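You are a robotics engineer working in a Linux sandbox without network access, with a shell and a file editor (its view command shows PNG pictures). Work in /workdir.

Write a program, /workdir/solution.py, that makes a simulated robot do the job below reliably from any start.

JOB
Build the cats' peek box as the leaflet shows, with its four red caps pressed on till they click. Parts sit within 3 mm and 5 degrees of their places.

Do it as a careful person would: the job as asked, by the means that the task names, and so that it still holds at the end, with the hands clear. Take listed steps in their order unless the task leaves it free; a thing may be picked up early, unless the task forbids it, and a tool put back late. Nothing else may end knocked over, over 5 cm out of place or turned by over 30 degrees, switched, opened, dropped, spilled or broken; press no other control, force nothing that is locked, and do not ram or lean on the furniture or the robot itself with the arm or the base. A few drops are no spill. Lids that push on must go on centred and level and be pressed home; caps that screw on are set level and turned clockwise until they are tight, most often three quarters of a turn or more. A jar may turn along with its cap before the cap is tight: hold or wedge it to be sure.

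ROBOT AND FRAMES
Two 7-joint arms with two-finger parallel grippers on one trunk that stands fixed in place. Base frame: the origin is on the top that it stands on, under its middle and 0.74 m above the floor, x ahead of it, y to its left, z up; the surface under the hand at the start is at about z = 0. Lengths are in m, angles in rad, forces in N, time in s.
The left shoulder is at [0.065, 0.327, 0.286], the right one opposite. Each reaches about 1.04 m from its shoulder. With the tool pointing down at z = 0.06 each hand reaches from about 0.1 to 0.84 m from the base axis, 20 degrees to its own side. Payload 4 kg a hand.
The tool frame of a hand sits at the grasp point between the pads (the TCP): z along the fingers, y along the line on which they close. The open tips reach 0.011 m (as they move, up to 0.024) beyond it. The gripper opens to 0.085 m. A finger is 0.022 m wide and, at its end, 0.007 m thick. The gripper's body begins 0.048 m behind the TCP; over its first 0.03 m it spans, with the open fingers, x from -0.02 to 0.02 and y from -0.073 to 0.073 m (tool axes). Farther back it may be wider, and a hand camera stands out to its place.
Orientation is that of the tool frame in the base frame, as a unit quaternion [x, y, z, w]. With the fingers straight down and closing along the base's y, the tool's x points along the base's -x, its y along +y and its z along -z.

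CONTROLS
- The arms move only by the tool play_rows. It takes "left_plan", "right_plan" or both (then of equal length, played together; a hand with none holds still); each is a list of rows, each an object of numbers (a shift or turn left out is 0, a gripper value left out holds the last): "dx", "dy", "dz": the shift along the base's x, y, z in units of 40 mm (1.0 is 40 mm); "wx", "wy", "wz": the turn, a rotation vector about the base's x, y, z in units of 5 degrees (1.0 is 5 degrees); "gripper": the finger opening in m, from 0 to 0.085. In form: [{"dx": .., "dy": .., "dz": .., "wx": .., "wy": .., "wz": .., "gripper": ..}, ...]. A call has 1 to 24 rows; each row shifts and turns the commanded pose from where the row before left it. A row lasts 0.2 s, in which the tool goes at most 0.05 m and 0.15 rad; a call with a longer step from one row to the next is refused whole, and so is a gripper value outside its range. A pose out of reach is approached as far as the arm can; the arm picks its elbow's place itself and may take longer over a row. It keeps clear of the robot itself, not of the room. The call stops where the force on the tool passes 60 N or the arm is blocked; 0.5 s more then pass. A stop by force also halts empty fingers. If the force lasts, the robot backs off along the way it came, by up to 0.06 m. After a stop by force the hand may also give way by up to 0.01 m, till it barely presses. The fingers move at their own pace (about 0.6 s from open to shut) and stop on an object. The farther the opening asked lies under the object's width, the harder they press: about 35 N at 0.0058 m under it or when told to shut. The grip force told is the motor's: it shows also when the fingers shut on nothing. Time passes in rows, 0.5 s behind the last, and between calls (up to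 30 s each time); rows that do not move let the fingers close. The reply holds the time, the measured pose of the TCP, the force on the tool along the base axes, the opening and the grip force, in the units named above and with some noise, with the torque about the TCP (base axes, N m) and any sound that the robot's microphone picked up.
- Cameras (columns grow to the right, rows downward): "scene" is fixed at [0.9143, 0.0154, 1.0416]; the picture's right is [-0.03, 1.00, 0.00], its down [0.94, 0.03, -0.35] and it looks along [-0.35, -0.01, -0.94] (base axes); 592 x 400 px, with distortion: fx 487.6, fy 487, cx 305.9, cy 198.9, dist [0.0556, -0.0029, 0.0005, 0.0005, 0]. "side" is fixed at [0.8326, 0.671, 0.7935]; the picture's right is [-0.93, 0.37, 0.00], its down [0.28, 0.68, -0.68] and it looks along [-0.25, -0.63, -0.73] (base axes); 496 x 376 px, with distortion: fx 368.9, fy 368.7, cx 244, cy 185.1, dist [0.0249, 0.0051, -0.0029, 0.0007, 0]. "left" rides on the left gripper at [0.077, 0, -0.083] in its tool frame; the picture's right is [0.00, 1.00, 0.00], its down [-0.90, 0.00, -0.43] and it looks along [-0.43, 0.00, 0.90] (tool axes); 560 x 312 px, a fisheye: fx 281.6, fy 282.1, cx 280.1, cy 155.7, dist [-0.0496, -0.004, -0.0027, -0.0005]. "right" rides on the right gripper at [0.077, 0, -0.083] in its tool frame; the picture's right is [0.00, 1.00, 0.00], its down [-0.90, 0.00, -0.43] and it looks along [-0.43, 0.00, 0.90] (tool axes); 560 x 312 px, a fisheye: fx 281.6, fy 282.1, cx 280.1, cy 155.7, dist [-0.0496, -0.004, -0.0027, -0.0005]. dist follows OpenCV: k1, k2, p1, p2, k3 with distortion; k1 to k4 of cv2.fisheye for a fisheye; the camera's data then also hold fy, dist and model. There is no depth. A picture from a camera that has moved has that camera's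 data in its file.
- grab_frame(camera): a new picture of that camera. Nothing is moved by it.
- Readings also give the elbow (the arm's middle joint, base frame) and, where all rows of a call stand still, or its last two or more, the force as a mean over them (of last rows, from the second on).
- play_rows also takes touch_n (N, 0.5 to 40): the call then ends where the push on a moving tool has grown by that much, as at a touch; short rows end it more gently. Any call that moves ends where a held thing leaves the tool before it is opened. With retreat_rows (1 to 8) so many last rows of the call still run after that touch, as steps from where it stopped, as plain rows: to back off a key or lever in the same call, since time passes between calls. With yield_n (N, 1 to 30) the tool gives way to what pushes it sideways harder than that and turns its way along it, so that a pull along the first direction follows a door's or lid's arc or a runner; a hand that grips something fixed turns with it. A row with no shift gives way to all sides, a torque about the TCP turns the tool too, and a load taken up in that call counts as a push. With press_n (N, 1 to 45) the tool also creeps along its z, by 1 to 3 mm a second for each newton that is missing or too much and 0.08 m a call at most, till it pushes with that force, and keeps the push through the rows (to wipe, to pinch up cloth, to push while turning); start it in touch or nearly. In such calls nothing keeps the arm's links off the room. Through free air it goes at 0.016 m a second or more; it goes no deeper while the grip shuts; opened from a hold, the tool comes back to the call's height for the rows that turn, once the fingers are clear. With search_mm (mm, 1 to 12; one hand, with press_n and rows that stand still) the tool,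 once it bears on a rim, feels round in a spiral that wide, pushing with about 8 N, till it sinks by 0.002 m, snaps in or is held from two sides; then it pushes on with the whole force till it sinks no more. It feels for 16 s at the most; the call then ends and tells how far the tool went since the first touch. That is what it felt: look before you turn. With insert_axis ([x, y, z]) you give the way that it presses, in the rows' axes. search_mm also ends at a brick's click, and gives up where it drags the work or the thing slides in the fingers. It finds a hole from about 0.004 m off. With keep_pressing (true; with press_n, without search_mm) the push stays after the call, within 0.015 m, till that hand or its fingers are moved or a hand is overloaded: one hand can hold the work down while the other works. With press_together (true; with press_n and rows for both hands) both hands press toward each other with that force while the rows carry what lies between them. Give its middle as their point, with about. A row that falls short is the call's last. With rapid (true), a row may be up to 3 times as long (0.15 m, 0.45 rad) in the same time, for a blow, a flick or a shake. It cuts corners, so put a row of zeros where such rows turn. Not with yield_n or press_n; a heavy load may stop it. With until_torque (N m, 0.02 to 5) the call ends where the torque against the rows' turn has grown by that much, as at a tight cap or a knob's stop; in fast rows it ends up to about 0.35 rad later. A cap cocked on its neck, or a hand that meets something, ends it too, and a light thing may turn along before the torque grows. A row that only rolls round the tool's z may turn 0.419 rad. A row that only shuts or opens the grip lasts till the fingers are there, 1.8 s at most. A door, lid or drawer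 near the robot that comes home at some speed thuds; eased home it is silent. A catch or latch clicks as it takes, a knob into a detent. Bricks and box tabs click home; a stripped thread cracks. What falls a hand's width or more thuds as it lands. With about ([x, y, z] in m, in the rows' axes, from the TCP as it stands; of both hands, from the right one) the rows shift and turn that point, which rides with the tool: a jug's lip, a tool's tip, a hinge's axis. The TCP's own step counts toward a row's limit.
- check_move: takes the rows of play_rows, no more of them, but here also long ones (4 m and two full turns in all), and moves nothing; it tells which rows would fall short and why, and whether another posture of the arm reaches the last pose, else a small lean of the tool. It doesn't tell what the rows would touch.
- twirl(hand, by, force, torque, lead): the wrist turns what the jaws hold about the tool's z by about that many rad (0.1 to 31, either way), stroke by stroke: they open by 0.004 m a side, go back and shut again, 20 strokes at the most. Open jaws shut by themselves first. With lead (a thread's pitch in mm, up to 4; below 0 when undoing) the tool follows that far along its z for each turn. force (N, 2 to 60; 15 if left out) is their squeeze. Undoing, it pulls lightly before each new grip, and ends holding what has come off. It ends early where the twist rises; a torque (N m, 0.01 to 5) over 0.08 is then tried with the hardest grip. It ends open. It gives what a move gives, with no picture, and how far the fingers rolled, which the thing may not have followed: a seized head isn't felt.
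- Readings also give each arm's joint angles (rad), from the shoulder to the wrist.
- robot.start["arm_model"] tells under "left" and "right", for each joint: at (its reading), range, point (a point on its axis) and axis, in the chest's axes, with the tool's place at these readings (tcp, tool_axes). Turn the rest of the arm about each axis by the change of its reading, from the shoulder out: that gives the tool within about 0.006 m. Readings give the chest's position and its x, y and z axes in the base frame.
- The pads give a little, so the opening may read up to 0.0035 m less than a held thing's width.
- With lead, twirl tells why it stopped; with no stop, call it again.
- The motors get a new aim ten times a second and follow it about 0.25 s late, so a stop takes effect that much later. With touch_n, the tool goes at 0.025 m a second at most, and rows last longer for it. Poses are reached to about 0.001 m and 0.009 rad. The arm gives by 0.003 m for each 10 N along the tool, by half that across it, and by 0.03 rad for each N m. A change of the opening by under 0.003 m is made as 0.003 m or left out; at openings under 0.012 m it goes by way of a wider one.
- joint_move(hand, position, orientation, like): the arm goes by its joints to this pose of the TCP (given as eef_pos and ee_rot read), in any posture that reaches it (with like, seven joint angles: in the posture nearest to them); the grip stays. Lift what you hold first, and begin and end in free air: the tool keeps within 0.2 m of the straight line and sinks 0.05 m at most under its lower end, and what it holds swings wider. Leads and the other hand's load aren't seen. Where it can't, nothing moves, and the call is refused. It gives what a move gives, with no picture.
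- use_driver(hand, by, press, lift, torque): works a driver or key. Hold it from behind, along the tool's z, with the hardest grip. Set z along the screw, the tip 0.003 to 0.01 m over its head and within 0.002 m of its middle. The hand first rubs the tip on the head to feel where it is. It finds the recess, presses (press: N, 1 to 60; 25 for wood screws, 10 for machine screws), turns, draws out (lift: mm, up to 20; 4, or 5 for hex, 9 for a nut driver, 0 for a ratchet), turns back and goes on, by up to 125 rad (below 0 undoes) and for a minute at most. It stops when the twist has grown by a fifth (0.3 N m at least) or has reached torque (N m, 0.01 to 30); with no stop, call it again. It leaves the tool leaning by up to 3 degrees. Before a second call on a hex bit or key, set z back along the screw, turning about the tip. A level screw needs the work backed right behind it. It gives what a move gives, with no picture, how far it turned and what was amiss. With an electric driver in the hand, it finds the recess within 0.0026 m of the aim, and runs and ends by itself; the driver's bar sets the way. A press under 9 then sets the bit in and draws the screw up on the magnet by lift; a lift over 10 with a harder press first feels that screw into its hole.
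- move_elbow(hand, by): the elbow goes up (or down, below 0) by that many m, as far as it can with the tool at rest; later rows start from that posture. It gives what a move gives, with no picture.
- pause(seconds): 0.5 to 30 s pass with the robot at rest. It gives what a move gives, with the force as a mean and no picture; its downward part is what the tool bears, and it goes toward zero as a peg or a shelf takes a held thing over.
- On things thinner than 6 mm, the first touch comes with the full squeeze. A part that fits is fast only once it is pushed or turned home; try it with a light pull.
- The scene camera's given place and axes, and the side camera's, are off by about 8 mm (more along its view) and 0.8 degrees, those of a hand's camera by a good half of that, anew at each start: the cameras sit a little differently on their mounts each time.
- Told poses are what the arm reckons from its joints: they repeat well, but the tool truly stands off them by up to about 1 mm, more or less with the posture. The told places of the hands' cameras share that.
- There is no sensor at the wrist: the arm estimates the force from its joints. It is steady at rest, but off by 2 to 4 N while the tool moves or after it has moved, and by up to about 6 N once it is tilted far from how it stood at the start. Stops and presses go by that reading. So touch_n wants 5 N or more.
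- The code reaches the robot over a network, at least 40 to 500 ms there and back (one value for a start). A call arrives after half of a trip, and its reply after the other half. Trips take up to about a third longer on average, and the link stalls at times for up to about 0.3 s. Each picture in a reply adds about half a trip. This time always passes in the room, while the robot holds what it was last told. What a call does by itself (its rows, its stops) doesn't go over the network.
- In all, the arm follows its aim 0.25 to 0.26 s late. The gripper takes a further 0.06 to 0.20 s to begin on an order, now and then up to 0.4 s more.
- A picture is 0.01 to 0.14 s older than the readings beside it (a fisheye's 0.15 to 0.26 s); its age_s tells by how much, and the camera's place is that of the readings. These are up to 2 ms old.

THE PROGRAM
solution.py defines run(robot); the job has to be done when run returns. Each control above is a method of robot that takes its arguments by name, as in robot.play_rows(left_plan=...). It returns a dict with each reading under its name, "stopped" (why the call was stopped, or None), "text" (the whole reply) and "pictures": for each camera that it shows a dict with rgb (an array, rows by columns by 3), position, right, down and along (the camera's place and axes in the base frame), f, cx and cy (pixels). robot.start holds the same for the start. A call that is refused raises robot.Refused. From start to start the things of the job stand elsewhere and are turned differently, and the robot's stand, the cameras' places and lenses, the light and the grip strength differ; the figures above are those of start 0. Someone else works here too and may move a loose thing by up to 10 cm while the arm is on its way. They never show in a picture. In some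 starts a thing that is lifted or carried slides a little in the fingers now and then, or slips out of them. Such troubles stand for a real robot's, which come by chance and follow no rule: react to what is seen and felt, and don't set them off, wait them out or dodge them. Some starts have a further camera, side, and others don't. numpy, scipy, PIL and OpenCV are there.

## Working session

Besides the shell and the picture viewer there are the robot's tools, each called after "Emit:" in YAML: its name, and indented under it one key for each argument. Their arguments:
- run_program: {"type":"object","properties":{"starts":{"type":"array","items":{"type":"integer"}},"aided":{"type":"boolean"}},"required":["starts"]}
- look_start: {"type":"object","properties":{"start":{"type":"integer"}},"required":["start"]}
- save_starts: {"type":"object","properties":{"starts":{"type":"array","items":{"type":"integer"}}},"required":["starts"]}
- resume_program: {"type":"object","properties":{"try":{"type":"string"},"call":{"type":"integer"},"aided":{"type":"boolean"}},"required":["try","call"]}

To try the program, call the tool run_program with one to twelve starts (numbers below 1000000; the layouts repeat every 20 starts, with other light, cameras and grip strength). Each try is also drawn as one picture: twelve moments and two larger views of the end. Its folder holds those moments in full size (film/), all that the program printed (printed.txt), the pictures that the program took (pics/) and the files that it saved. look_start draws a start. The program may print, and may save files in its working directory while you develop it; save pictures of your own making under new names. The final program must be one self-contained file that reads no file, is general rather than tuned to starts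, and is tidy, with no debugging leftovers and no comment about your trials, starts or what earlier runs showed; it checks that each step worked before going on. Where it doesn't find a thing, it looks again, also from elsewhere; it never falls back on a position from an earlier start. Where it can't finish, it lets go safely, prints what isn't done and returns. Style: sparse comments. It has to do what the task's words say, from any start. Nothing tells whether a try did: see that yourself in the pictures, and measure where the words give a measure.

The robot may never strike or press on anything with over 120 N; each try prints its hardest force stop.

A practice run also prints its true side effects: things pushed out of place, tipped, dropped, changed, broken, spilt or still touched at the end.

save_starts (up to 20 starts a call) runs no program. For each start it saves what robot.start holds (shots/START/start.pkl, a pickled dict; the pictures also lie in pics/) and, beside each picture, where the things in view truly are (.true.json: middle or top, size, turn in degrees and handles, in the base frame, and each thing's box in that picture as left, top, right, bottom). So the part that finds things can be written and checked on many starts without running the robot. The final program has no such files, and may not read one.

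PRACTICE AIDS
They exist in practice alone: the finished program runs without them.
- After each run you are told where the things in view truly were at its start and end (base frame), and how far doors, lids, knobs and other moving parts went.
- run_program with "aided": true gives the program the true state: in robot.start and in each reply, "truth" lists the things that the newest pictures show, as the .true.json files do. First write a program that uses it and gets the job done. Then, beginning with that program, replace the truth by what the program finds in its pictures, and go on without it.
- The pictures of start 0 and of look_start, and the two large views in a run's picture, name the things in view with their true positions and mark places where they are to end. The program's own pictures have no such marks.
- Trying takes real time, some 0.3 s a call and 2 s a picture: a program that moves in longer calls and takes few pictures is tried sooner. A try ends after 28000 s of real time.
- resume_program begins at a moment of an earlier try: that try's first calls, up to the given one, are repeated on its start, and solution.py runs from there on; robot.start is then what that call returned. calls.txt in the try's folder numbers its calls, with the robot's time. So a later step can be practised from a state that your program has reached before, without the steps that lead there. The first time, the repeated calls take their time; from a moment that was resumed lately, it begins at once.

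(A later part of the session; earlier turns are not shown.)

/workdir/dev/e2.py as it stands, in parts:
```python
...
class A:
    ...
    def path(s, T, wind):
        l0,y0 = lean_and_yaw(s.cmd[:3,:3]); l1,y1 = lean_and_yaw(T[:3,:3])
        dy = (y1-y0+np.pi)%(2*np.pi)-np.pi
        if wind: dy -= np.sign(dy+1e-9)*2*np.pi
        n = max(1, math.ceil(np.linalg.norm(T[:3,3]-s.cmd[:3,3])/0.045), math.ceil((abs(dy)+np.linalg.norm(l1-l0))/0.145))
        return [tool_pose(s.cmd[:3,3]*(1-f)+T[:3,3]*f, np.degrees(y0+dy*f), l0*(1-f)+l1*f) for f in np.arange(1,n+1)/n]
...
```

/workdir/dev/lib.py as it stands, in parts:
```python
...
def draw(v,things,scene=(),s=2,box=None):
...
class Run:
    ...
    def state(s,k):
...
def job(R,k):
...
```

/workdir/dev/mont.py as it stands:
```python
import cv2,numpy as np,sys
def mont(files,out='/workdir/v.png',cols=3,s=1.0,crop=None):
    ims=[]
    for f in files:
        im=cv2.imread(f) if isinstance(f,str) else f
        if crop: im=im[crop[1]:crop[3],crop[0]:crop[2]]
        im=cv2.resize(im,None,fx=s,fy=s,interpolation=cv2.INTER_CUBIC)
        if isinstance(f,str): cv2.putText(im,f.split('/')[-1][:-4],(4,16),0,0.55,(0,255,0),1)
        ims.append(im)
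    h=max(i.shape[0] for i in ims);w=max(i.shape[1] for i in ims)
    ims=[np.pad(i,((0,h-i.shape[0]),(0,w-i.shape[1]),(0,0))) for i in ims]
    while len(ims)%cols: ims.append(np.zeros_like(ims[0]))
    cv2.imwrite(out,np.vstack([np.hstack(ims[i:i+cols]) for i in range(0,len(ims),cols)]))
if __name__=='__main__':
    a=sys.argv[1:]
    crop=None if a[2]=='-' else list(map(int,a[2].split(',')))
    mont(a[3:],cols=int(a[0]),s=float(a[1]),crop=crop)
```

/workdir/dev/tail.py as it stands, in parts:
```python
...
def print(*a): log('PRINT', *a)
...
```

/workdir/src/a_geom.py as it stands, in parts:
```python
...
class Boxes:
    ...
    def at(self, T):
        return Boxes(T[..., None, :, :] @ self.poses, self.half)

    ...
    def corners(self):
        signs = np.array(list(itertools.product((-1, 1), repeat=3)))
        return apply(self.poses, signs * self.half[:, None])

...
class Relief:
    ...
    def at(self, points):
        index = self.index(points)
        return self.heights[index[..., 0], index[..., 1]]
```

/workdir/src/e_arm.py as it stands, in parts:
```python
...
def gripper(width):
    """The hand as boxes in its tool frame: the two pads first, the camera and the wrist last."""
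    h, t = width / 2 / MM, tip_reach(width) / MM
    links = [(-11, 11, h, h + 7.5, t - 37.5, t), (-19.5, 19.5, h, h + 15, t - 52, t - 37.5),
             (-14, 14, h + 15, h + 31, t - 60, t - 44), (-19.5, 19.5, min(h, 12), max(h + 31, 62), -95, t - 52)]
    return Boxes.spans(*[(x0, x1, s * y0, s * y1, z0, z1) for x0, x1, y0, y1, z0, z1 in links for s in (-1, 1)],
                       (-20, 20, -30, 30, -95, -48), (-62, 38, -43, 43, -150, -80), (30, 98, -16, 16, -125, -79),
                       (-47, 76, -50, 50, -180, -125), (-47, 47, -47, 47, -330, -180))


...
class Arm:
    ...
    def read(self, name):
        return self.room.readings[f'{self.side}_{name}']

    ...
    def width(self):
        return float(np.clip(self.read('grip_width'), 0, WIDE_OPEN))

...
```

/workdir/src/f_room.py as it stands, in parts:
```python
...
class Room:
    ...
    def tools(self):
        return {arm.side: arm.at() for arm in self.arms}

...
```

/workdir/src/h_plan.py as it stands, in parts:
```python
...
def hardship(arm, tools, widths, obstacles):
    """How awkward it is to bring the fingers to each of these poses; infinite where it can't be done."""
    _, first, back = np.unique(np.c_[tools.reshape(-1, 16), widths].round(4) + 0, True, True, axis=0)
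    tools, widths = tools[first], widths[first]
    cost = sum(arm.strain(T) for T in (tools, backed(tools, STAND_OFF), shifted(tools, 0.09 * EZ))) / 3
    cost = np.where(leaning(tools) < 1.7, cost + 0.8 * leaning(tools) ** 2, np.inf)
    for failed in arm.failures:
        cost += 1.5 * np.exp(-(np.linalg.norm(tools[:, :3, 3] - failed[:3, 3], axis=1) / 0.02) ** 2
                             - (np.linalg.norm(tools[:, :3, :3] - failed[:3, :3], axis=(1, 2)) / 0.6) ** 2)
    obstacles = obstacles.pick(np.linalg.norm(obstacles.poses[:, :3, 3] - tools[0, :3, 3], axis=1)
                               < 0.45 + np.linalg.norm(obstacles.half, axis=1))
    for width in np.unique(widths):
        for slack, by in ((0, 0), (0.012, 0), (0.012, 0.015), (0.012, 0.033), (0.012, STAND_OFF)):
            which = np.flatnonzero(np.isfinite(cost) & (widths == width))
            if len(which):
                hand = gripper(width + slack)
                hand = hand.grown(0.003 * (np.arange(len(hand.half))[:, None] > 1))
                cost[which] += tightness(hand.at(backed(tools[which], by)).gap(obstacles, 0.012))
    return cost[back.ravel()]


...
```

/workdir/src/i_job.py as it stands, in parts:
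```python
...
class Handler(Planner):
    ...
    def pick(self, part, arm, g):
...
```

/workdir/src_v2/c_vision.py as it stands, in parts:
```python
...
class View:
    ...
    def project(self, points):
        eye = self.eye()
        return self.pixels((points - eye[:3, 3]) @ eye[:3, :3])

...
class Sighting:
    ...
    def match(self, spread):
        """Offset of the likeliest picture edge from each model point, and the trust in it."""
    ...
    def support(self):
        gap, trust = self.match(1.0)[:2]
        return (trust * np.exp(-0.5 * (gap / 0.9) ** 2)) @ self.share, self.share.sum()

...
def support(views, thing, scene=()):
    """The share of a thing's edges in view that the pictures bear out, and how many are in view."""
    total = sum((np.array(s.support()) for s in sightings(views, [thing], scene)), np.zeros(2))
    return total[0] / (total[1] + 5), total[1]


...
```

View /workdir/v.png

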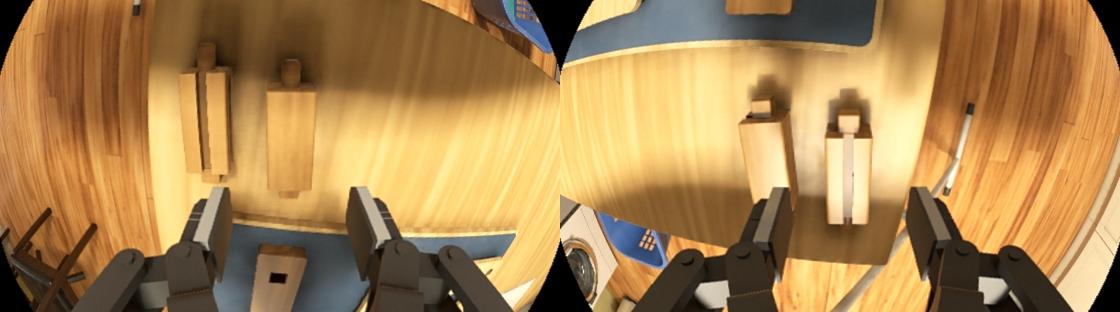

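```bash
cd /workdir && cat > dev/s3.py <<'EOF'
exec(open('/workdir/dev/lib.py').read())
R=Run('016_start246'); ims=[]
for k in map(int,sys.argv[1].split(',')):
    J,views=job(R,k); 
    for v in views:
        for a in J.arms:
            if a.side==v.side: continue
            T=v.tools[a.side]; s=5
            for o in (0,1):
                im=cv2.resize(np.clip(255*(v.rgb/255)**.6,0,255).astype(np.uint8)[:,:,::-1],None,fx=s,fy=s,interpolation=cv2.INTER_CUBIC).copy()
                if o:
                  for C in gripper(a.width()).pick(slice(6)).at(T).corners():
                    uv=(v.project(C)+.5)*s
                    for i in range(8):
                        for b in (1,2,4):
                            if not i&b: cv2.line(im,tuple(uv[i].astype(int)),tuple(uv[i|b].astype(int)),(0,255,0),1)
                c=((v.project(T[None,:3,3])[0]+.5)*s).astype(int)
                ims.append(np.pad(im,((500,500),(500,500),(0,0)))[500+c[1]-280:500+c[1]+220,500+c[0]-280:500+c[0]+280].copy())
mont(ims[:6],cols=2)
EOF
grep -E "#(38|39|40|99|100|109|110)$" runs/016_start246/log.txt | cut -c1-60; python3 dev/s3.py 40,99,110
```

```text
[206 431] gauge [0.73 0.71 0.81] inhand [ 0.4  0.3 -0.1 -0.2
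[210 436] sits post True [-0.4 -0.  -0.1 -0.1  0.1  0.8] mis
[210 436] == add post #40
[413 847] gauge [0.68 0.71 0.59] inhand [ 0.3  0.1 -1.  -0. 
[428 882] gauge [0.63 0.76 0.8 ] inhand [-1.5  0.1 -0.2  0. 
[465 948] gauge [0.75 0.75 0.54] inhand [-0.1  0.2 -0.   0.3
[479 982] gauge [0.74 0.72 0.81] inhand [ 3.1 -0.  -0.4  0.2
```

View /workdir/v.png

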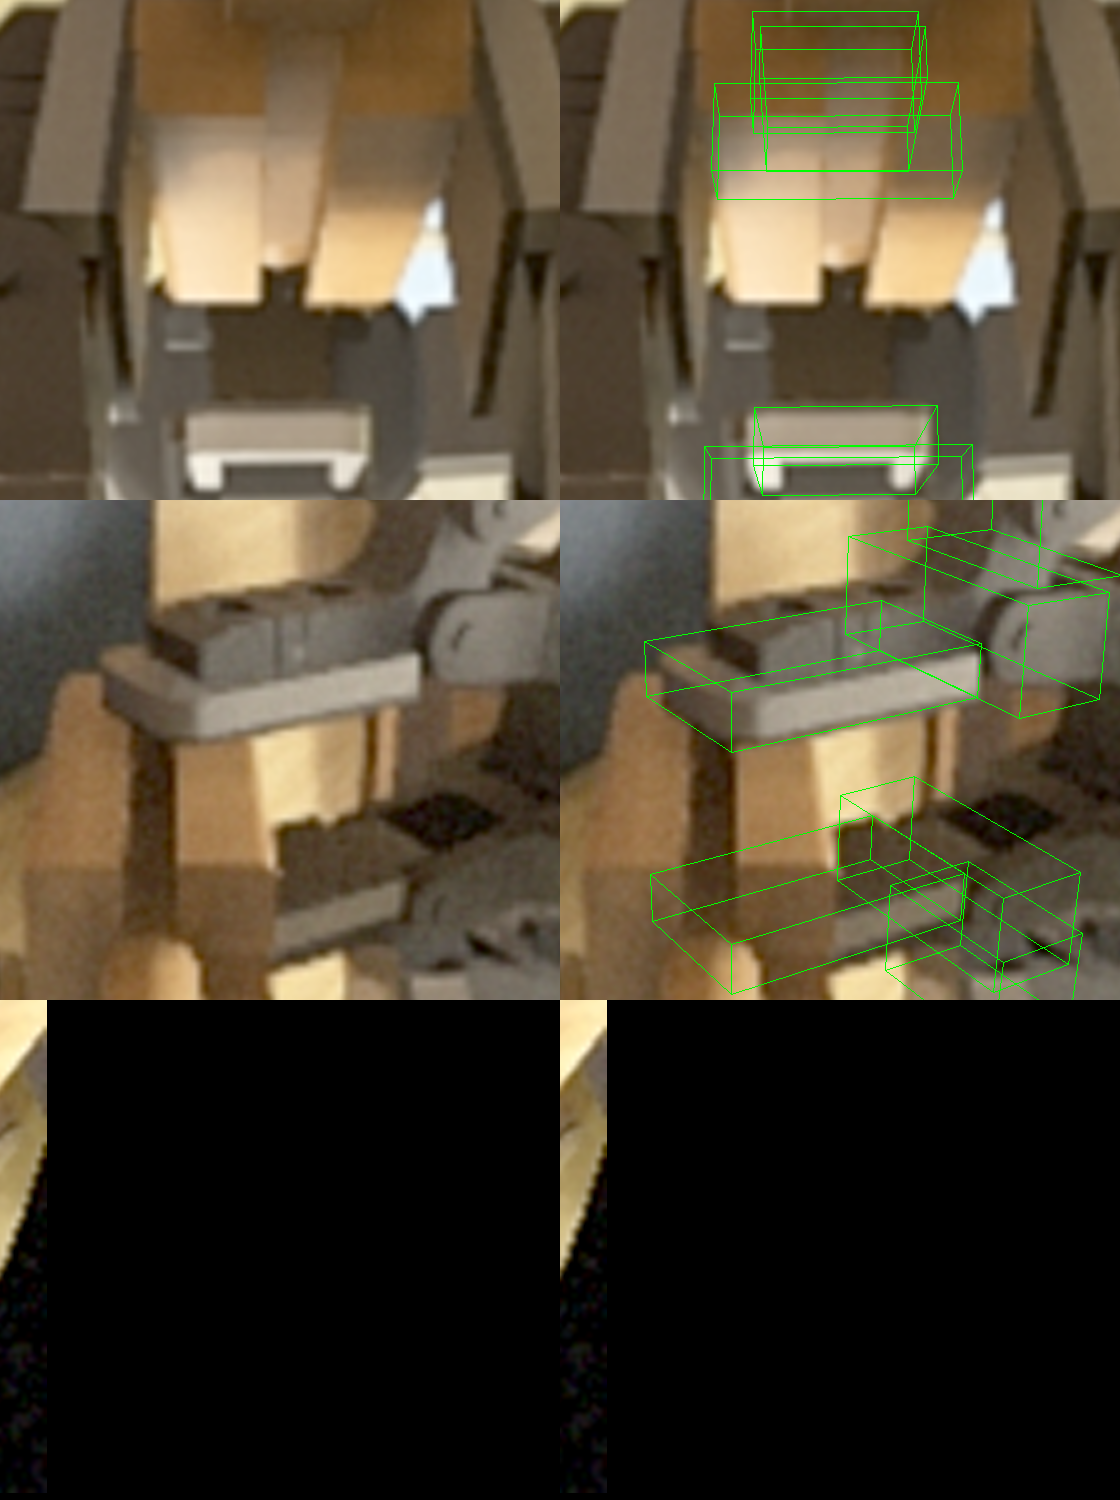

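```bash
cd /workdir && python3 - <<'EOF'
import re
p='src/e_arm.py'; s=open(p).read()
s=s.replace("""    links = [(-11, 11, h, h + 7.5, t - 37.5, t), (-19.5, 19.5, h, h + 15, t - 52, t - 37.5),
             (-14, 14, h + 15, h + 31, t - 60, t - 44), (-19.5, 19.5, min(h, 12), max(h + 31, 62), -95, t - 52)]""",
"""    links = [(-11, 11, h, h + 7.5, t - 37.5, t), (-8, 8, h + 7, h + 14, t - 37.5, t - 5.5),
             (-19.5, 19.5, h, h + 15, t - 52, t - 37.5), (-14, 14, h + 15, h + 31, t - 60, t - 44),
             (-19.5, 19.5, min(h, 12), max(h + 31, 62), -95, t - 52)]""")
open(p,'w').write(s)
EOF
sed -i 's/pick(slice(6))/pick(slice(8))/; s/c\[1\]-280:500+c\[1\]+220/c[1]-380:500+c[1]+120/' dev/s3.py; grep -n "slice(" src/*.py; grep -E "gauge" runs/016_start246/log.txt | awk '{print $1,$NF}' | tr '\n' ' ' | cut -c1-1500; python3 dev/s3.py 38,103,16
```

```text
src/b_shapes.py:70:    def facing(self, eye, which=slice(None)):
src/c_vision.py:209:    slots = {key: slice(6 * i, 6 * i + 6) for i, key in enumerate(free)}
src/f_room.py:82:        dots = Boxes.join([self.bulk(arm), self.bulk(arm, opening).pick(slice(6))]).dotted(0.025)
src/f_room.py:147:        view.robot_boxes = Boxes.join(gripper(a.width()).pick(slice(9 if a is arm else None)).at(view.tools[a.side])
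src/h_plan.py:47:        if gripper(width * MM).pick(slice(2, None)).at(G).gap(shape.core) > 2 * MM:
[102 #14 [105 #15 [110 #16 [137 #21 [140 #22 [145 #23 [150 #24 [155 #25 [195 #35 [198 #36 [203 #37 [206 #38 [224 #42 [227 #43 [232 #44 [235 #45 [410 #98 [413 #99 [428 #100 [431 #101 [436 #102 [439 #103 [462 #108 [465 #109 [479 #110 [482 #111 [487 #112 [490 #113 [519 #119 [522 #120 [527 #121 [532 #122 [535 #123 [538 #124 [541 #125 [544 #126 [568 #130 [571 #131 [576 #132 [581 #133 [584 #134 [587 #135 [590 #136 [593 #137 [620 #143 [623 #144 [628 #145 [633 #146 [636 #147 [639 #148 [642 #149 [645 #150 [668 #154 [671 #155 [676 #156 [681 #157 [684 #158 [688 #159 [691 #160 [694 #161 [697 #162 [700 #163 [742 #179 [745 #180 [750 #181 [753 #182 [801 #203 [804 #204 [809 #205 
```

View /workdir/v.png

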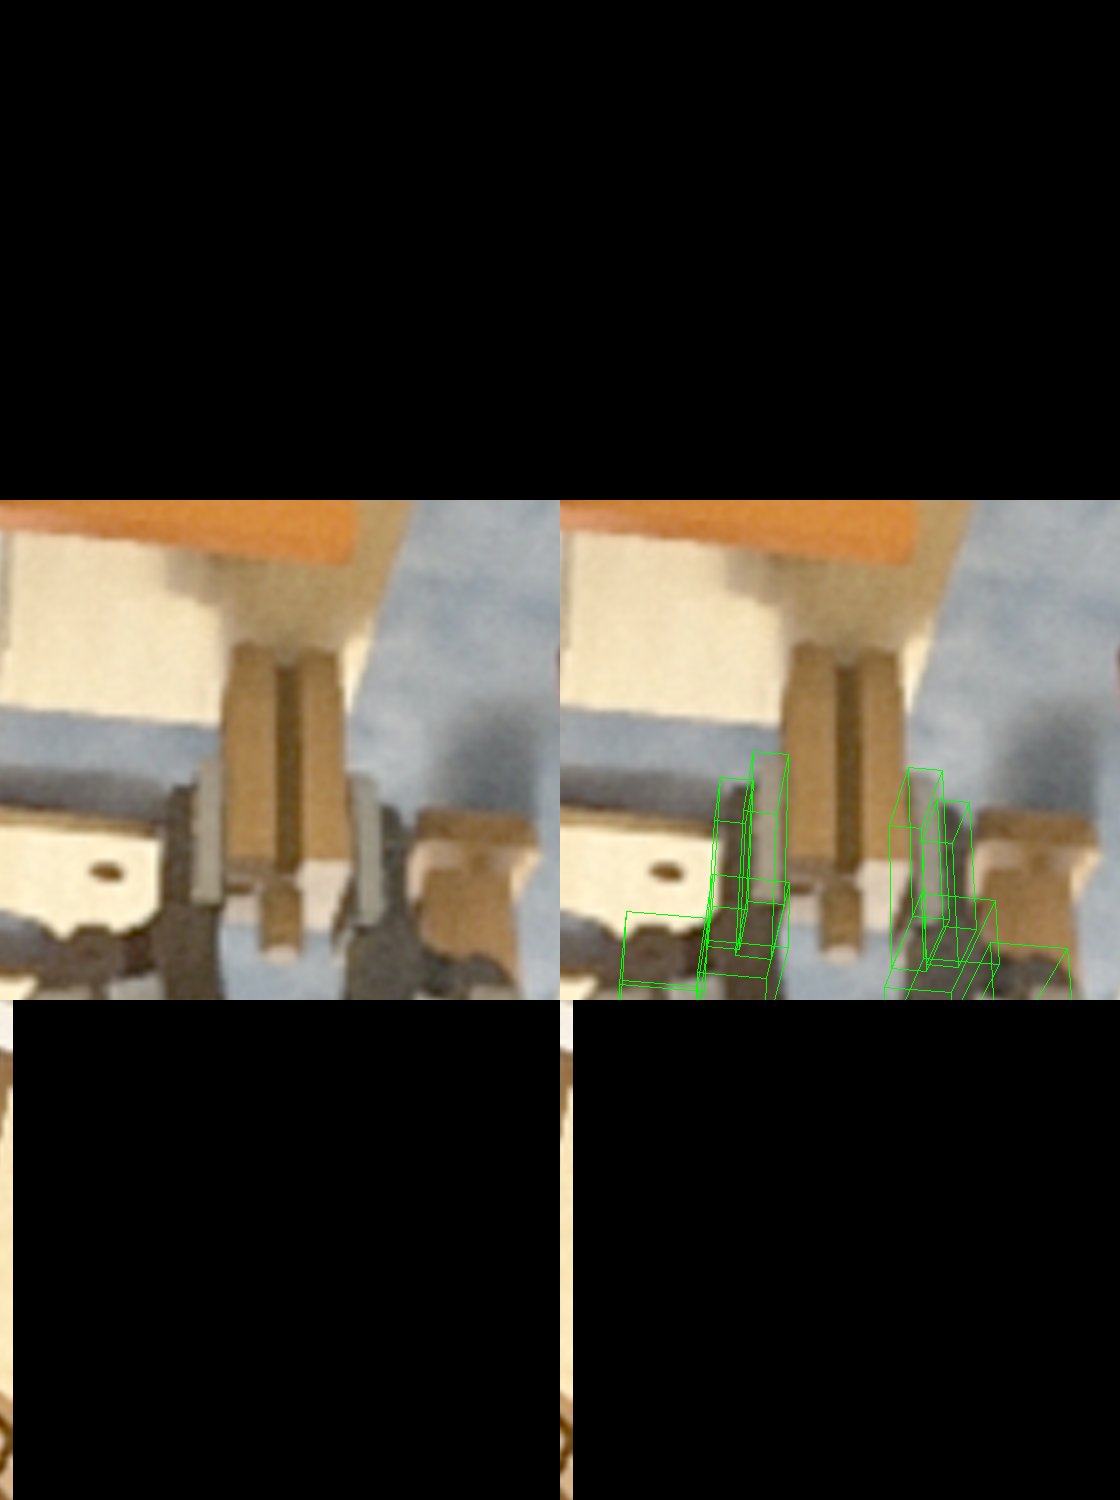

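```bash
cd /workdir && sed -i 's/pick(slice(6))\])/pick(slice(8))])/; s/slice(9 if a is arm/slice(11 if a is arm/' src/f_room.py && sed -i 's/\[:, None\] > 1))/[:, None] > 3))/' src/h_plan.py && awk '/PLAN cap/{f=1} f{print}' runs/016_start251/log.txt | cut -c1-230 | head -40; grep -B6 -A6 REFUSED runs/016_start243/log.txt | cut -c1-330
```

```text
[629 1024] PLAN cap 0.75 [ 648 -110   10] z[-0.  0.  1.] yaw-27 seat [ 97. -67.  80.] right [ 0  0 31] z[ 0.  0. -1.] yaw180 lean 0 0 cpu 1.4 #151
[635 1040] take right err [ 0.83  0.36  0.12  0.05  0.2  -0.03] true[-0.3  0.1  0.4] yaw90.0 tilt0
[636 1041]    width 0.0227 29.5 [-0.9, 0.3, 1.8]
[645 1057] gauge [0.4  0.28 0.75] inhand [-6.  -0.5 -4.9  0.2 -3.   0.1] floor [-0.  -0.6 -0.5  0. ] obs [ 0.2 -0.3 -0.7] err [-7.2  1.6 31.7 -0.1  3.3 -0. ] #152
[646 1060]       lower 18.0 [0. 0.] [ 0.7  0.2 18.2  0.1  0.1 -0. ] [-0.4, 3.5, 1.7]
[648 1060] gauge [0.4  0.32 0.72] inhand [-21.5  -0.3 -20.   -0.1 -36.4   0. ] floor [ 0.3  0.1  0.3 -0. ] obs [ 0.3 -0.6 -0.6] err [-15.5  -0.1  32.4  -0.2  33.6   0.1] #153
[649 1064]       lower 15.0 [0. 0.] [ 0.1 -0.1 15.  -0.  -0.   0.1] [-1.1, 3.4, 0.1]
[650 1065]       lower 11.5 [0. 0.] [ 0.1 -0.  11.3  0.   0.1  0. ] [0.7, 2.7, 0.6]
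[651 1067]       lower 2.0 [0. 0.] [-0.1 -0.8  3.2 -0.1 -0.   0. ] [-1.3, 1.5, 2.7]
[653 1067] gauge [0.34 0.   0.76] inhand [-27.    0.1 -24.7   0.1 -37.2   0.3] floor [ 0.1 -0.7 -0.3 -0. ] obs [ 0.  -0.7 -0.3] err [-7.4 -0.8  3.6  0.4  0.7 -0.2] #154
[653 1067] THREAD cap 9 tries 1
[654 1070]     play_rows heard: thud
[657 1072] register 0.79 [ 0.2 -0.3 -0.   0. ]
[657 1072] sits cap False [ 1.  -0.3 -0.2 -0.   0.  -0. ] misfit 1.0 [ 0.1  55.09] lead -6 true[-32.4  -8.6 -79.1] yaw-102.0 tilt180 #155
[657 1072] == add cap #156
[669 1093] cand cap [((0.66), [401, -127, 22])] #157
[669 1093] inspect cap True +3 0.66 16 [ 400 -128   31] z[ 0.09  0.1  -0.99] yaw78 true[ 0.  -0.2 -1.9] yaw-102.0 tilt180 #158
[669 1093] PLAN cap 0.76 [648 -50  10] z[0. 0. 1.] yaw97 seat [ 97. -67.  80.] right [ 0  0 31] z[ 0.  0. -1.] yaw-120 lean 0 0 cpu 1.1 #159
[675 1109] take right err [-0.03 -0.72 -0.19  0.14  0.08 -0.04] true[0.1 0.6 0.6] yaw90.0 tilt0
[676 1111]    width 0.0227 30.0 [-2.3, 1.3, -0.9]
[685 1127] gauge [0.6  0.62 0.75] inhand [-0.3  0.   0.4 -0.1 -0.1  0. ] floor [-0.7  1.5  0.5  0. ] obs [-0.5  0.4  0.4] err [ 0.  -0.4 26.5  0.1  0.3 -0.2] #160
[686 1130]       lower 18.0 [0. 0.] [ 0.4  0.2 17.5  0.1 -0.2  0.3] [-1.2, 1.7, 3.0]
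[688 1130] gauge [0.64 0.65 0.76] inhand [-0.3  0.   0.6 -0.2 -0.3  0. ] floor [0.5 0.2 0.  0.1] obs [-0.6  0.3  0.1] err [-0.1 -0.1 17.4  0.3 -0.   0.3] #161
[689 1132]       lower 15.0 [0. 0.] [-0.2 -0.4 14.5 -0.3 -0.  -0.2] [-0.7, 2.6, 1.7]
[690 1134]       lower 11.5 [0. 0.] [-0.1  0.1 11.8  0.3 -0.   0.3] [0.1, 1.8, 0.4]
[691 1136]       lower 2.0 [0. 0.] [ 0.4  0.4  2.  -0.3  0.1 -0.1] [-1.1, 0.3, 1.6]
[693 1136] gauge [0.65 0.61 0.77] inhand [-0.3  0.   0.5 -0.3 -0.5  0. ] floor [-0.3 -0.1 -0.1 -0. ] obs [-0.5  0.3  0.2] err [ 0.7  0.6  2.1 -0.1  0.1 -0.1] #162
[693 1136] THREAD cap 9 tries 1
[697 1140] register 0.79 [ 0.3  0.  -0.  -0. ]
[697 1140] sits cap True [0.3 0.4 1.5 0.1 0.1 0. ] misfit 1.5 [ 0.76 76.21] lead 23 true[0.8 0.4 3.1] yaw23.0 tilt0 #163
[699 1144]    press at [-0.2  0.4 45. ] [-1.5, 0.7, 2.2] None
[700 1146]     play_rows stopped in row 7 (right hand): touch
[700 1146]    press at [ 0.2 -0.4 22.3] [-1.2, -0.7, 1.6] stopped in row 7 (right hand): the force on the tool changed
[700 1146] Traceback (most recent call last):
  File "solution.py", line 2031, in run
    try: _run(Proxy(robot))
         ~~~~^^^^^^^^^^^^^^
  File "solution.py", line 1898, in run
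    job.build()
    ~~~~~~~~~^^
[531 926] == add lid #120
[538 943] inspect lid True +2 0.87 465 [ 465 -305   18] z[-0. -0.  1.] yaw-90 true[ 0.1  0.  -0.4] yaw90.0 tilt0 #121
[538 943] PLAN lid 0.0 [ 465 -305   18] z[-0. -0.  1.] yaw-90 seat [ 0.  0. 74.] right [ 0  0 34] z[ 0.  0. -1.] yaw-150 lean 0 0 cpu 0.1 #122
[547 965] take right err [ 0.13  0.5  -0.84 -0.02  0.01  0.31] true[-0.3 -0.3 -0.2] yaw90.0 tilt0
[548 967]    width 0.0216 29.4 [0.1, -0.6, 1.2]
[554 976] check left hand would fall short: row 21 (row 21: the arm would meet the other arm; short by 0.017 m and 0.035 rad; no clear posture reaches the last pose from here; it does with the tool turned by [-0.244, 0.0, -0.07] rad about the base axes)
[555 978] REFUSED joint_move it found no way there; nothing moved
[556 978] check left hand would fall short: row 12 (row 12: the arm would meet the other arm; short by 0.039 m and 0.122 rad; no clear posture reaches the last pose from here; it does with the tool turned by [-0.209, 0.087, -0.122] rad about the base axes)
[557 979] REFUSED joint_move it found no way there; nothing moved
[561 986] gauge [0.75 0.78 0.7 ] inhand [-0.   0.1 -0.  -0.1 -0.   0.3] floor [ 0.3 -1.  -0.9  0.1] obs [-1.6 -0.3  0.2] err [-0.   1.3 32.7  0.   0.2 -0.4] #123
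[562 989]       lower 24.0 [0. 0.] [ 0.1  0.5 24.7  0.   0.2  0.2] [-0.1, -0.4, 1.4]
[564 989] gauge [0.76 0.82 0.68] inhand [ 0.   0.2 -0.1 -0.  -0.1  0.4] floor [-0.1 -0.1 -0.   0. ] obs [-1.6  0.  -0.1] err [ 0.2  0.6 24.7  0.1  0.2  0.1] #124
[565 992]       lower 21.0 [0. 0.] [-0.1 -0.5 20.8  0.2 -0.4  0.1] [0.6, -1.2, 0.0]
[566 993]       lower 17.5 [0. 0.] [ 0.2  0.4 17.6  0.1  0.2  0.1] [-0.3, -0.3, -0.7]
[567 996]       lower 8.0 [0. 0.] [0.  0.2 8.3 0.1 0.2 0.1] [2.2, -1.5, 2.2]
```

```bash
cd /workdir && cat > dev/s4.py <<'EOF'
# s4.py RUN k,k scale w : close-ups of the held part
exec(open('/workdir/dev/lib.py').read())
R=Run(sys.argv[1]); ims=[]; sc=int(sys.argv[3]); w=int(sys.argv[4])
for k in map(int,sys.argv[2].split(',')):
    views,things=R.state(k); part=next(t for t in things if isinstance(t.parent,str))
    for v in views:
        for o in (0,1): ims.append(draw(v,[part] if o else [],things,sc,(v.tools[part.parent][:3,3]+v.tools[part.parent][:3,2]*.02,w,w)))
mont(ims,cols=4)
EOF
python3 dev/s4.py 016_start251 152,153,160 3 110
```

```text
(no output)
```

View /workdir/v.png

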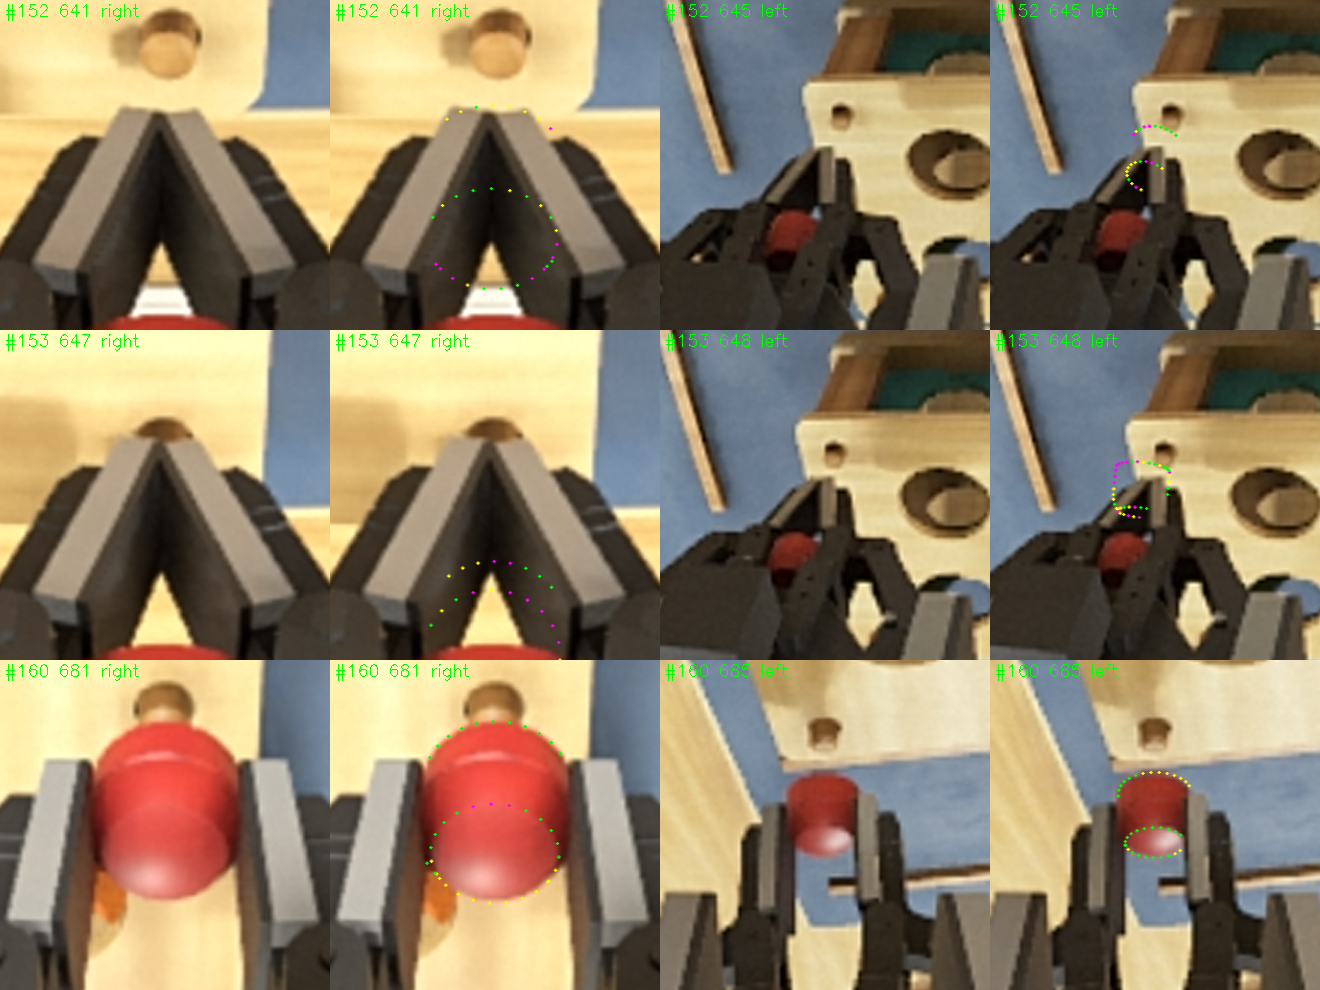

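```bash
cd /workdir && python3 - <<'EOF'
exec(open('/workdir/dev/lib.py').read())
R=Run('016_start251')
for n in list(range(634,656))+list(range(675,695)):
    nm,r=R.R[n]
    if nm=='play_rows': print(n,r.get('clock'),r.get('right_eef_pos'),r.get('right_grip_width'),r.get('right_grip_force'),r.get('right_contact_force'),(r['stopped'] or '')[:60])
EOF
grep -h -A1 "take " runs/01[56]*/log.txt | grep "width 0.02[23]" | awk '{print $4,$5}' | sort | tr '\n' ';'
```

```text
634 1037.8 [0.6474, -0.1111, 0.0655] 0.0509 0.0 [0.4, 1.8, 2.3] 
635 1039.6 [0.6491, -0.1097, 0.0411] 0.0509 0.0 [-0.9, 0.3, 1.6] 
636 1040.9 [0.6492, -0.1097, 0.0414] 0.0227 29.5 [-0.9, 0.3, 1.8] 
637 1042.2 [0.6493, -0.1098, 0.0596] 0.0227 29.7 [-0.4, 0.7, 1.3] 
639 1047.8 [0.4315, -0.1163, 0.1478] 0.02 21.3 [-0.2, 0.1, 1.3] 
640 1049.0 [0.4316, -0.1166, 0.1476] 0.02 21.4 [-0.3, 0.0, 1.4] 
643 1055.3 [0.4316, -0.1166, 0.1476] 0.02 20.5 [-0.2, 0.1, 1.3] 
644 1056.9 [0.4316, -0.1167, 0.1476] 0.02 21.3 [-0.2, 0.2, 1.3] 
646 1059.7 [0.438, -0.1182, 0.1343] 0.02 21.4 [-0.4, 3.5, 1.7] 
649 1063.9 [0.4435, -0.1182, 0.1262] 0.02 20.4 [-1.1, 3.4, 0.1] 
650 1065.3 [0.4436, -0.1182, 0.1224] 0.0195 21.2 [0.7, 2.7, 0.6] 
651 1067.4 [0.4433, -0.1189, 0.1144] 0.0195 21.3 [-1.3, 1.5, 2.7] 
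654 1070.0 [0.4434, -0.118, 0.114] 0.0483 0.0 [-1.4, 3.4, 0.6] 
655 1071.7 [0.4133, -0.1182, 0.1541] 0.0483 0.0 [0.1, 1.8, -0.4] 
675 1109.4 [0.6479, -0.0513, 0.0406] 0.0483 0.1 [-2.3, 1.1, -0.4] 
676 1110.6 [0.6479, -0.0512, 0.0414] 0.0227 30.0 [-2.3, 1.3, -0.9] 
677 1111.9 [0.648, -0.0512, 0.0602] 0.0227 29.2 [-1.0, 0.8, 0.2] 
679 1117.5 [0.433, -0.1186, 0.1479] 0.0227 30.1 [0.3, 2.0, 1.7] 
680 1118.6 [0.4329, -0.1186, 0.1478] 0.0227 29.8 [0.3, 2.2, 1.6] 
683 1124.9 [0.4329, -0.1186, 0.1478] 0.0227 29.7 [0.3, 2.1, 1.7] 
684 1127.3 [0.4328, -0.1186, 0.1479] 0.0227 29.4 [0.3, 2.1, 1.7] 
686 1129.9 [0.4329, -0.118, 0.1389] 0.0227 29.5 [-1.2, 1.7, 3.0] 
689 1132.4 [0.4328, -0.118, 0.136] 0.0227 29.6 [-0.7, 2.6, 1.7] 
690 1133.8 [0.4329, -0.1178, 0.1333] 0.0227 29.3 [0.1, 1.8, 0.4] 
691 1135.8 [0.4335, -0.1172, 0.1235] 0.0227 29.3 [-1.1, 0.3, 1.6] 
694 1138.2 [0.4335, -0.1172, 0.1236] 0.0488 0.0 [-0.9, 0.2, 1.7] 
0.022 39.0;0.0221 38.9;0.0226 28.3;0.0227 29.5;0.0227 30.0;0.0228 28.8;0.0228 38.6;0.0228 38.8;0.0228 38.9;0.0229 29.9;0.0229 36.7;0.0232 38.6;0.0232 38.9;0.0232 43.8;0.0233 35.3;0.0236 38.7;0.0236 39.0;0.0237 28.4;
```

```bash
cd /workdir && cat > dev/s5.py <<'EOF'
exec(open('/workdir/dev/lib.py').read())
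out={}
for d in sorted(glob.glob('/workdir/runs/01[56]_*')):
    R=Run(os.path.basename(d))
    for k,D in R.D.items():
        if D['tag']!='gauge': continue
        views,things=R.state(k); part=next((t for t in things if isinstance(t.parent,str)),None)
        if part is None: continue
        s,n=support(views,part,[t for t in things if t is not part])
        out.setdefault(part.shape.name,[]).append((round(float(s),2),int(n),d[-3:],k))
for n,l in out.items(): l.sort(); print(n,len(l),'median',l[len(l)//2][:2],l[:7])
EOF
time python3 dev/s5.py
```

```text
long divider 44 median (0.76, 266) [(0.62, 270, '244', 16), (0.64, 326, '244', 14), (0.66, 321, '244', 15), (0.69, 212, '255', 15), (0.7, 168, '255', 16), (0.71, 218, '255', 14), (0.71, 246, '251', 16)]
short divider 54 median (0.76, 217) [(0.7, 142, '255', 25), (0.7, 235, '243', 23), (0.7, 258, '229', 28), (0.72, 154, '242', 34), (0.72, 164, '229', 32), (0.73, 186, '253', 25), (0.73, 222, '255', 21)]
post 177 median (0.72, 236) [(0.59, 173, '255', 58), (0.62, 157, '243', 44), (0.62, 159, '255', 38), (0.62, 165, '229', 65), (0.63, 177, '255', 36), (0.63, 187, '242', 59), (0.63, 215, '242', 57)]
long wall 174 median (0.76, 184) [(0.59, 116, '255', 76), (0.65, 147, '255', 74), (0.65, 172, '255', 87), (0.66, 128, '242', 80), (0.67, 139, '242', 104), (0.67, 146, '246', 125), (0.67, 171, '229', 86)]
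short wall 141 median (0.76, 101) [(0.67, 157, '220', 94), (0.68, 134, '255', 100), (0.68, 174, '243', 90), (0.68, 204, '229', 94), (0.69, 127, '255', 111), (0.69, 149, '255', 107), (0.69, 165, '242', 112)]
lid 36 median (0.82, 512) [(0.72, 488, '251', 132), (0.77, 445, '243', 123), (0.77, 496, '242', 166), (0.77, 509, '251', 131), (0.77, 511, '242', 165), (0.78, 471, '225', 109), (0.78, 493, '225', 106)]
cap 59 median (0.66, 56) [(0.34, 38, '251', 154), (0.4, 40, '251', 152), (0.4, 52, '251', 153), (0.55, 52, '242', 190), (0.55, 53, '242', 189), (0.58, 59, '229', 190), (0.59, 52, '220', 133)]
real	0m15.548s
user	0m15.116s
sys	0m0.455s
```

```bash
cd /workdir && grep -h "sits" runs/01[56]*/log.txt | sed -E 's/^\[[0-9]+ [0-9]+\] //' | python3 -c "
import sys,re
rows={}
for l in sys.stdin:
    m=re.match(r'sits (.*) (True|False) \[(.*?)\] misfit ([\d.]+) \[(.*?)\] lead (-?\d+)',l)
    if not m: continue
    s,n=map(float,m[5].split()); rows.setdefault(m[1],[]).append((s,n,float(m[4]),int(m[6]),m[2]))
for k,v in rows.items():
    print(k,len(v),'low support',sorted(v)[:6]); print('      misfit',sorted(v,key=lambda r:-r[2])[:4]); print('      lead',sorted(v,key=lambda r:r[3])[:3])
"; grep -H "sits post False" runs/01[56]*/log.txt | cut -c1-200
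```

```text
long divider 45 low support [(0.0, 0.0, 0.0, 0, 'True'), (0.0, 0.0, 0.0, 0, 'True'), (0.0, 0.0, 0.0, 0, 'True'), (0.0, 0.0, 0.0, 0, 'True'), (0.0, 0.0, 0.0, 0, 'True'), (0.0, 0.0, 0.0, 0, 'True')]
      misfit [(0.48, 340.02, 4.7, 2, 'False'), (0.49, 345.14, 4.5, 4, 'False'), (0.39, 331.11, 4.0, 0, 'False'), (0.38, 342.57, 3.6, -5, 'False')]
      lead [(0.38, 342.57, 3.6, -5, 'False'), (0.0, 0.0, 0.0, 0, 'True'), (0.81, 266.25, 0.6, 0, 'True')]
short divider 41 low support [(0.0, 0.0, 0.0, 0, 'True'), (0.0, 0.0, 0.0, 0, 'True'), (0.0, 0.0, 0.0, 0, 'True'), (0.0, 0.0, 0.0, 0, 'True'), (0.0, 0.0, 0.0, 0, 'True'), (0.0, 0.0, 0.0, 0, 'True')]
      misfit [(0.75, 252.04, 1.0, 4, 'True'), (0.8, 501.99, 0.9, 12, 'True'), (0.78, 224.63, 0.8, 5, 'True'), (0.79, 247.47, 0.8, 5, 'True')]
      lead [(0.0, 0.0, 0.0, 0, 'True'), (0.0, 0.0, 0.0, 0, 'True'), (0.0, 0.0, 0.0, 0, 'True')]
post 152 low support [(0.52, 28.37, 0.7, 0, 'False'), (0.54, 57.47, 1.2, -5, 'True'), (0.55, 27.97, 0.5, 0, 'True'), (0.6, 62.89, 2.3, 3, 'False'), (0.62, 54.98, 1.7, 2, 'True'), (0.62, 114.87, 0.9, -1, 'True')]
      misfit [(0.6, 62.89, 2.3, 3, 'False'), (0.66, 72.56, 1.7, 2, 'True'), (0.62, 54.98, 1.7, 2, 'True'), (0.7, 239.34, 1.6, 19, 'True')]
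      lead [(0.54, 57.47, 1.2, -5, 'True'), (0.74, 74.31, 1.3, -1, 'True'), (0.76, 132.37, 0.8, -1, 'True')]
long wall 57 low support [(0.0, 0.0, 0.0, 100, 'True'), (0.0, 0.0, 0.0, 100, 'True'), (0.0, 0.0, 0.0, 100, 'True'), (0.68, 80.85, 0.8, 123, 'True'), (0.72, 64.82, 1.5, 121, 'True'), (0.72, 72.56, 0.7, 124, 'True')]
      misfit [(0.74, 78.79, 2.1, 126, 'True'), (0.72, 64.82, 1.5, 121, 'True'), (0.88, 250.89, 1.4, 219, 'True'), (0.86, 232.3, 1.3, 206, 'True')]
      lead [(0.0, 0.0, 0.0, 100, 'True'), (0.0, 0.0, 0.0, 100, 'True'), (0.0, 0.0, 0.0, 100, 'True')]
short wall 47 low support [(0.0, 0.0, 0.0, 100, 'True'), (0.0, 0.0, 0.0, 100, 'True'), (0.0, 0.0, 0.0, 100, 'True'), (0.0, 0.0, 0.0, 100, 'True'), (0.0, 0.0, 0.0, 100, 'True'), (0.0, 0.0, 0.0, 100, 'True')]
      misfit [(0.69, 47.09, 1.5, 114, 'True'), (0.71, 246.97, 1.0, 178, 'True'), (0.82, 176.99, 0.9, 174, 'True'), (0.73, 63.66, 0.9, 121, 'True')]
      lead [(0.0, 0.0, 0.0, 100, 'True'), (0.0, 0.0, 0.0, 100, 'True'), (0.0, 0.0, 0.0, 100, 'True')]
lid 16 low support [(0.75, 613.41, 1.5, 314, 'True'), (0.75, 673.83, 1.5, 333, 'True'), (0.75, 1298.64, 0.2, 550, 'True'), (0.76, 626.71, 1.2, 325, 'True'), (0.76, 653.58, 0.7, 334, 'True'), (0.76, 684.73, 1.1, 349, 'True')]
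      misfit [(0.79, 564.56, 1.7, 319, 'True'), (0.75, 673.83, 1.5, 333, 'True'), (0.75, 613.41, 1.5, 314, 'True'), (0.77, 601.01, 1.3, 323, 'True')]
      lead [(0.75, 613.41, 1.5, 314, 'True'), (0.79, 564.56, 1.7, 319, 'True'), (0.77, 601.01, 1.3, 323, 'True')]
cap 19 low support [(0.1, 55.09, 1.0, -6, 'False'), (0.61, 75.55, 0.7, 15, 'True'), (0.66, 68.8, 0.6, 32, 'True'), (0.69, 38.81, 1.4, 19, 'True'), (0.7, 56.24, 1.4, 27, 'True'), (0.71, 57.54, 1.0, 32, 'True')]
      misfit [(0.76, 76.21, 1.5, 23, 'True'), (0.69, 38.81, 1.4, 19, 'True'), (0.7, 56.24, 1.4, 27, 'True'), (0.76, 81.07, 1.4, 25, 'True')]
      lead [(0.1, 55.09, 1.0, -6, 'False'), (0.61, 75.55, 0.7, 15, 'True'), (0.69, 38.81, 1.4, 19, 'True')]
runs/016_start243/log.txt:[592 1037] sits post False [ 0.3 -0.3  0.3  0.1  0.1  0. ] misfit 0.7 [ 0.52 28.37] lead 0 true[-0.4  0.3 -0.3] yaw180.0 tilt0 #136
runs/016_start255/log.txt:[604 980] sits post False [ 0.2 -0.2 -1.8  0.4 -0.5  1.5] misfit 2.3 [ 0.6  62.89] lead 3 true[-0.5 -1.3  0.3] yaw-180.0 tilt0 #145
```

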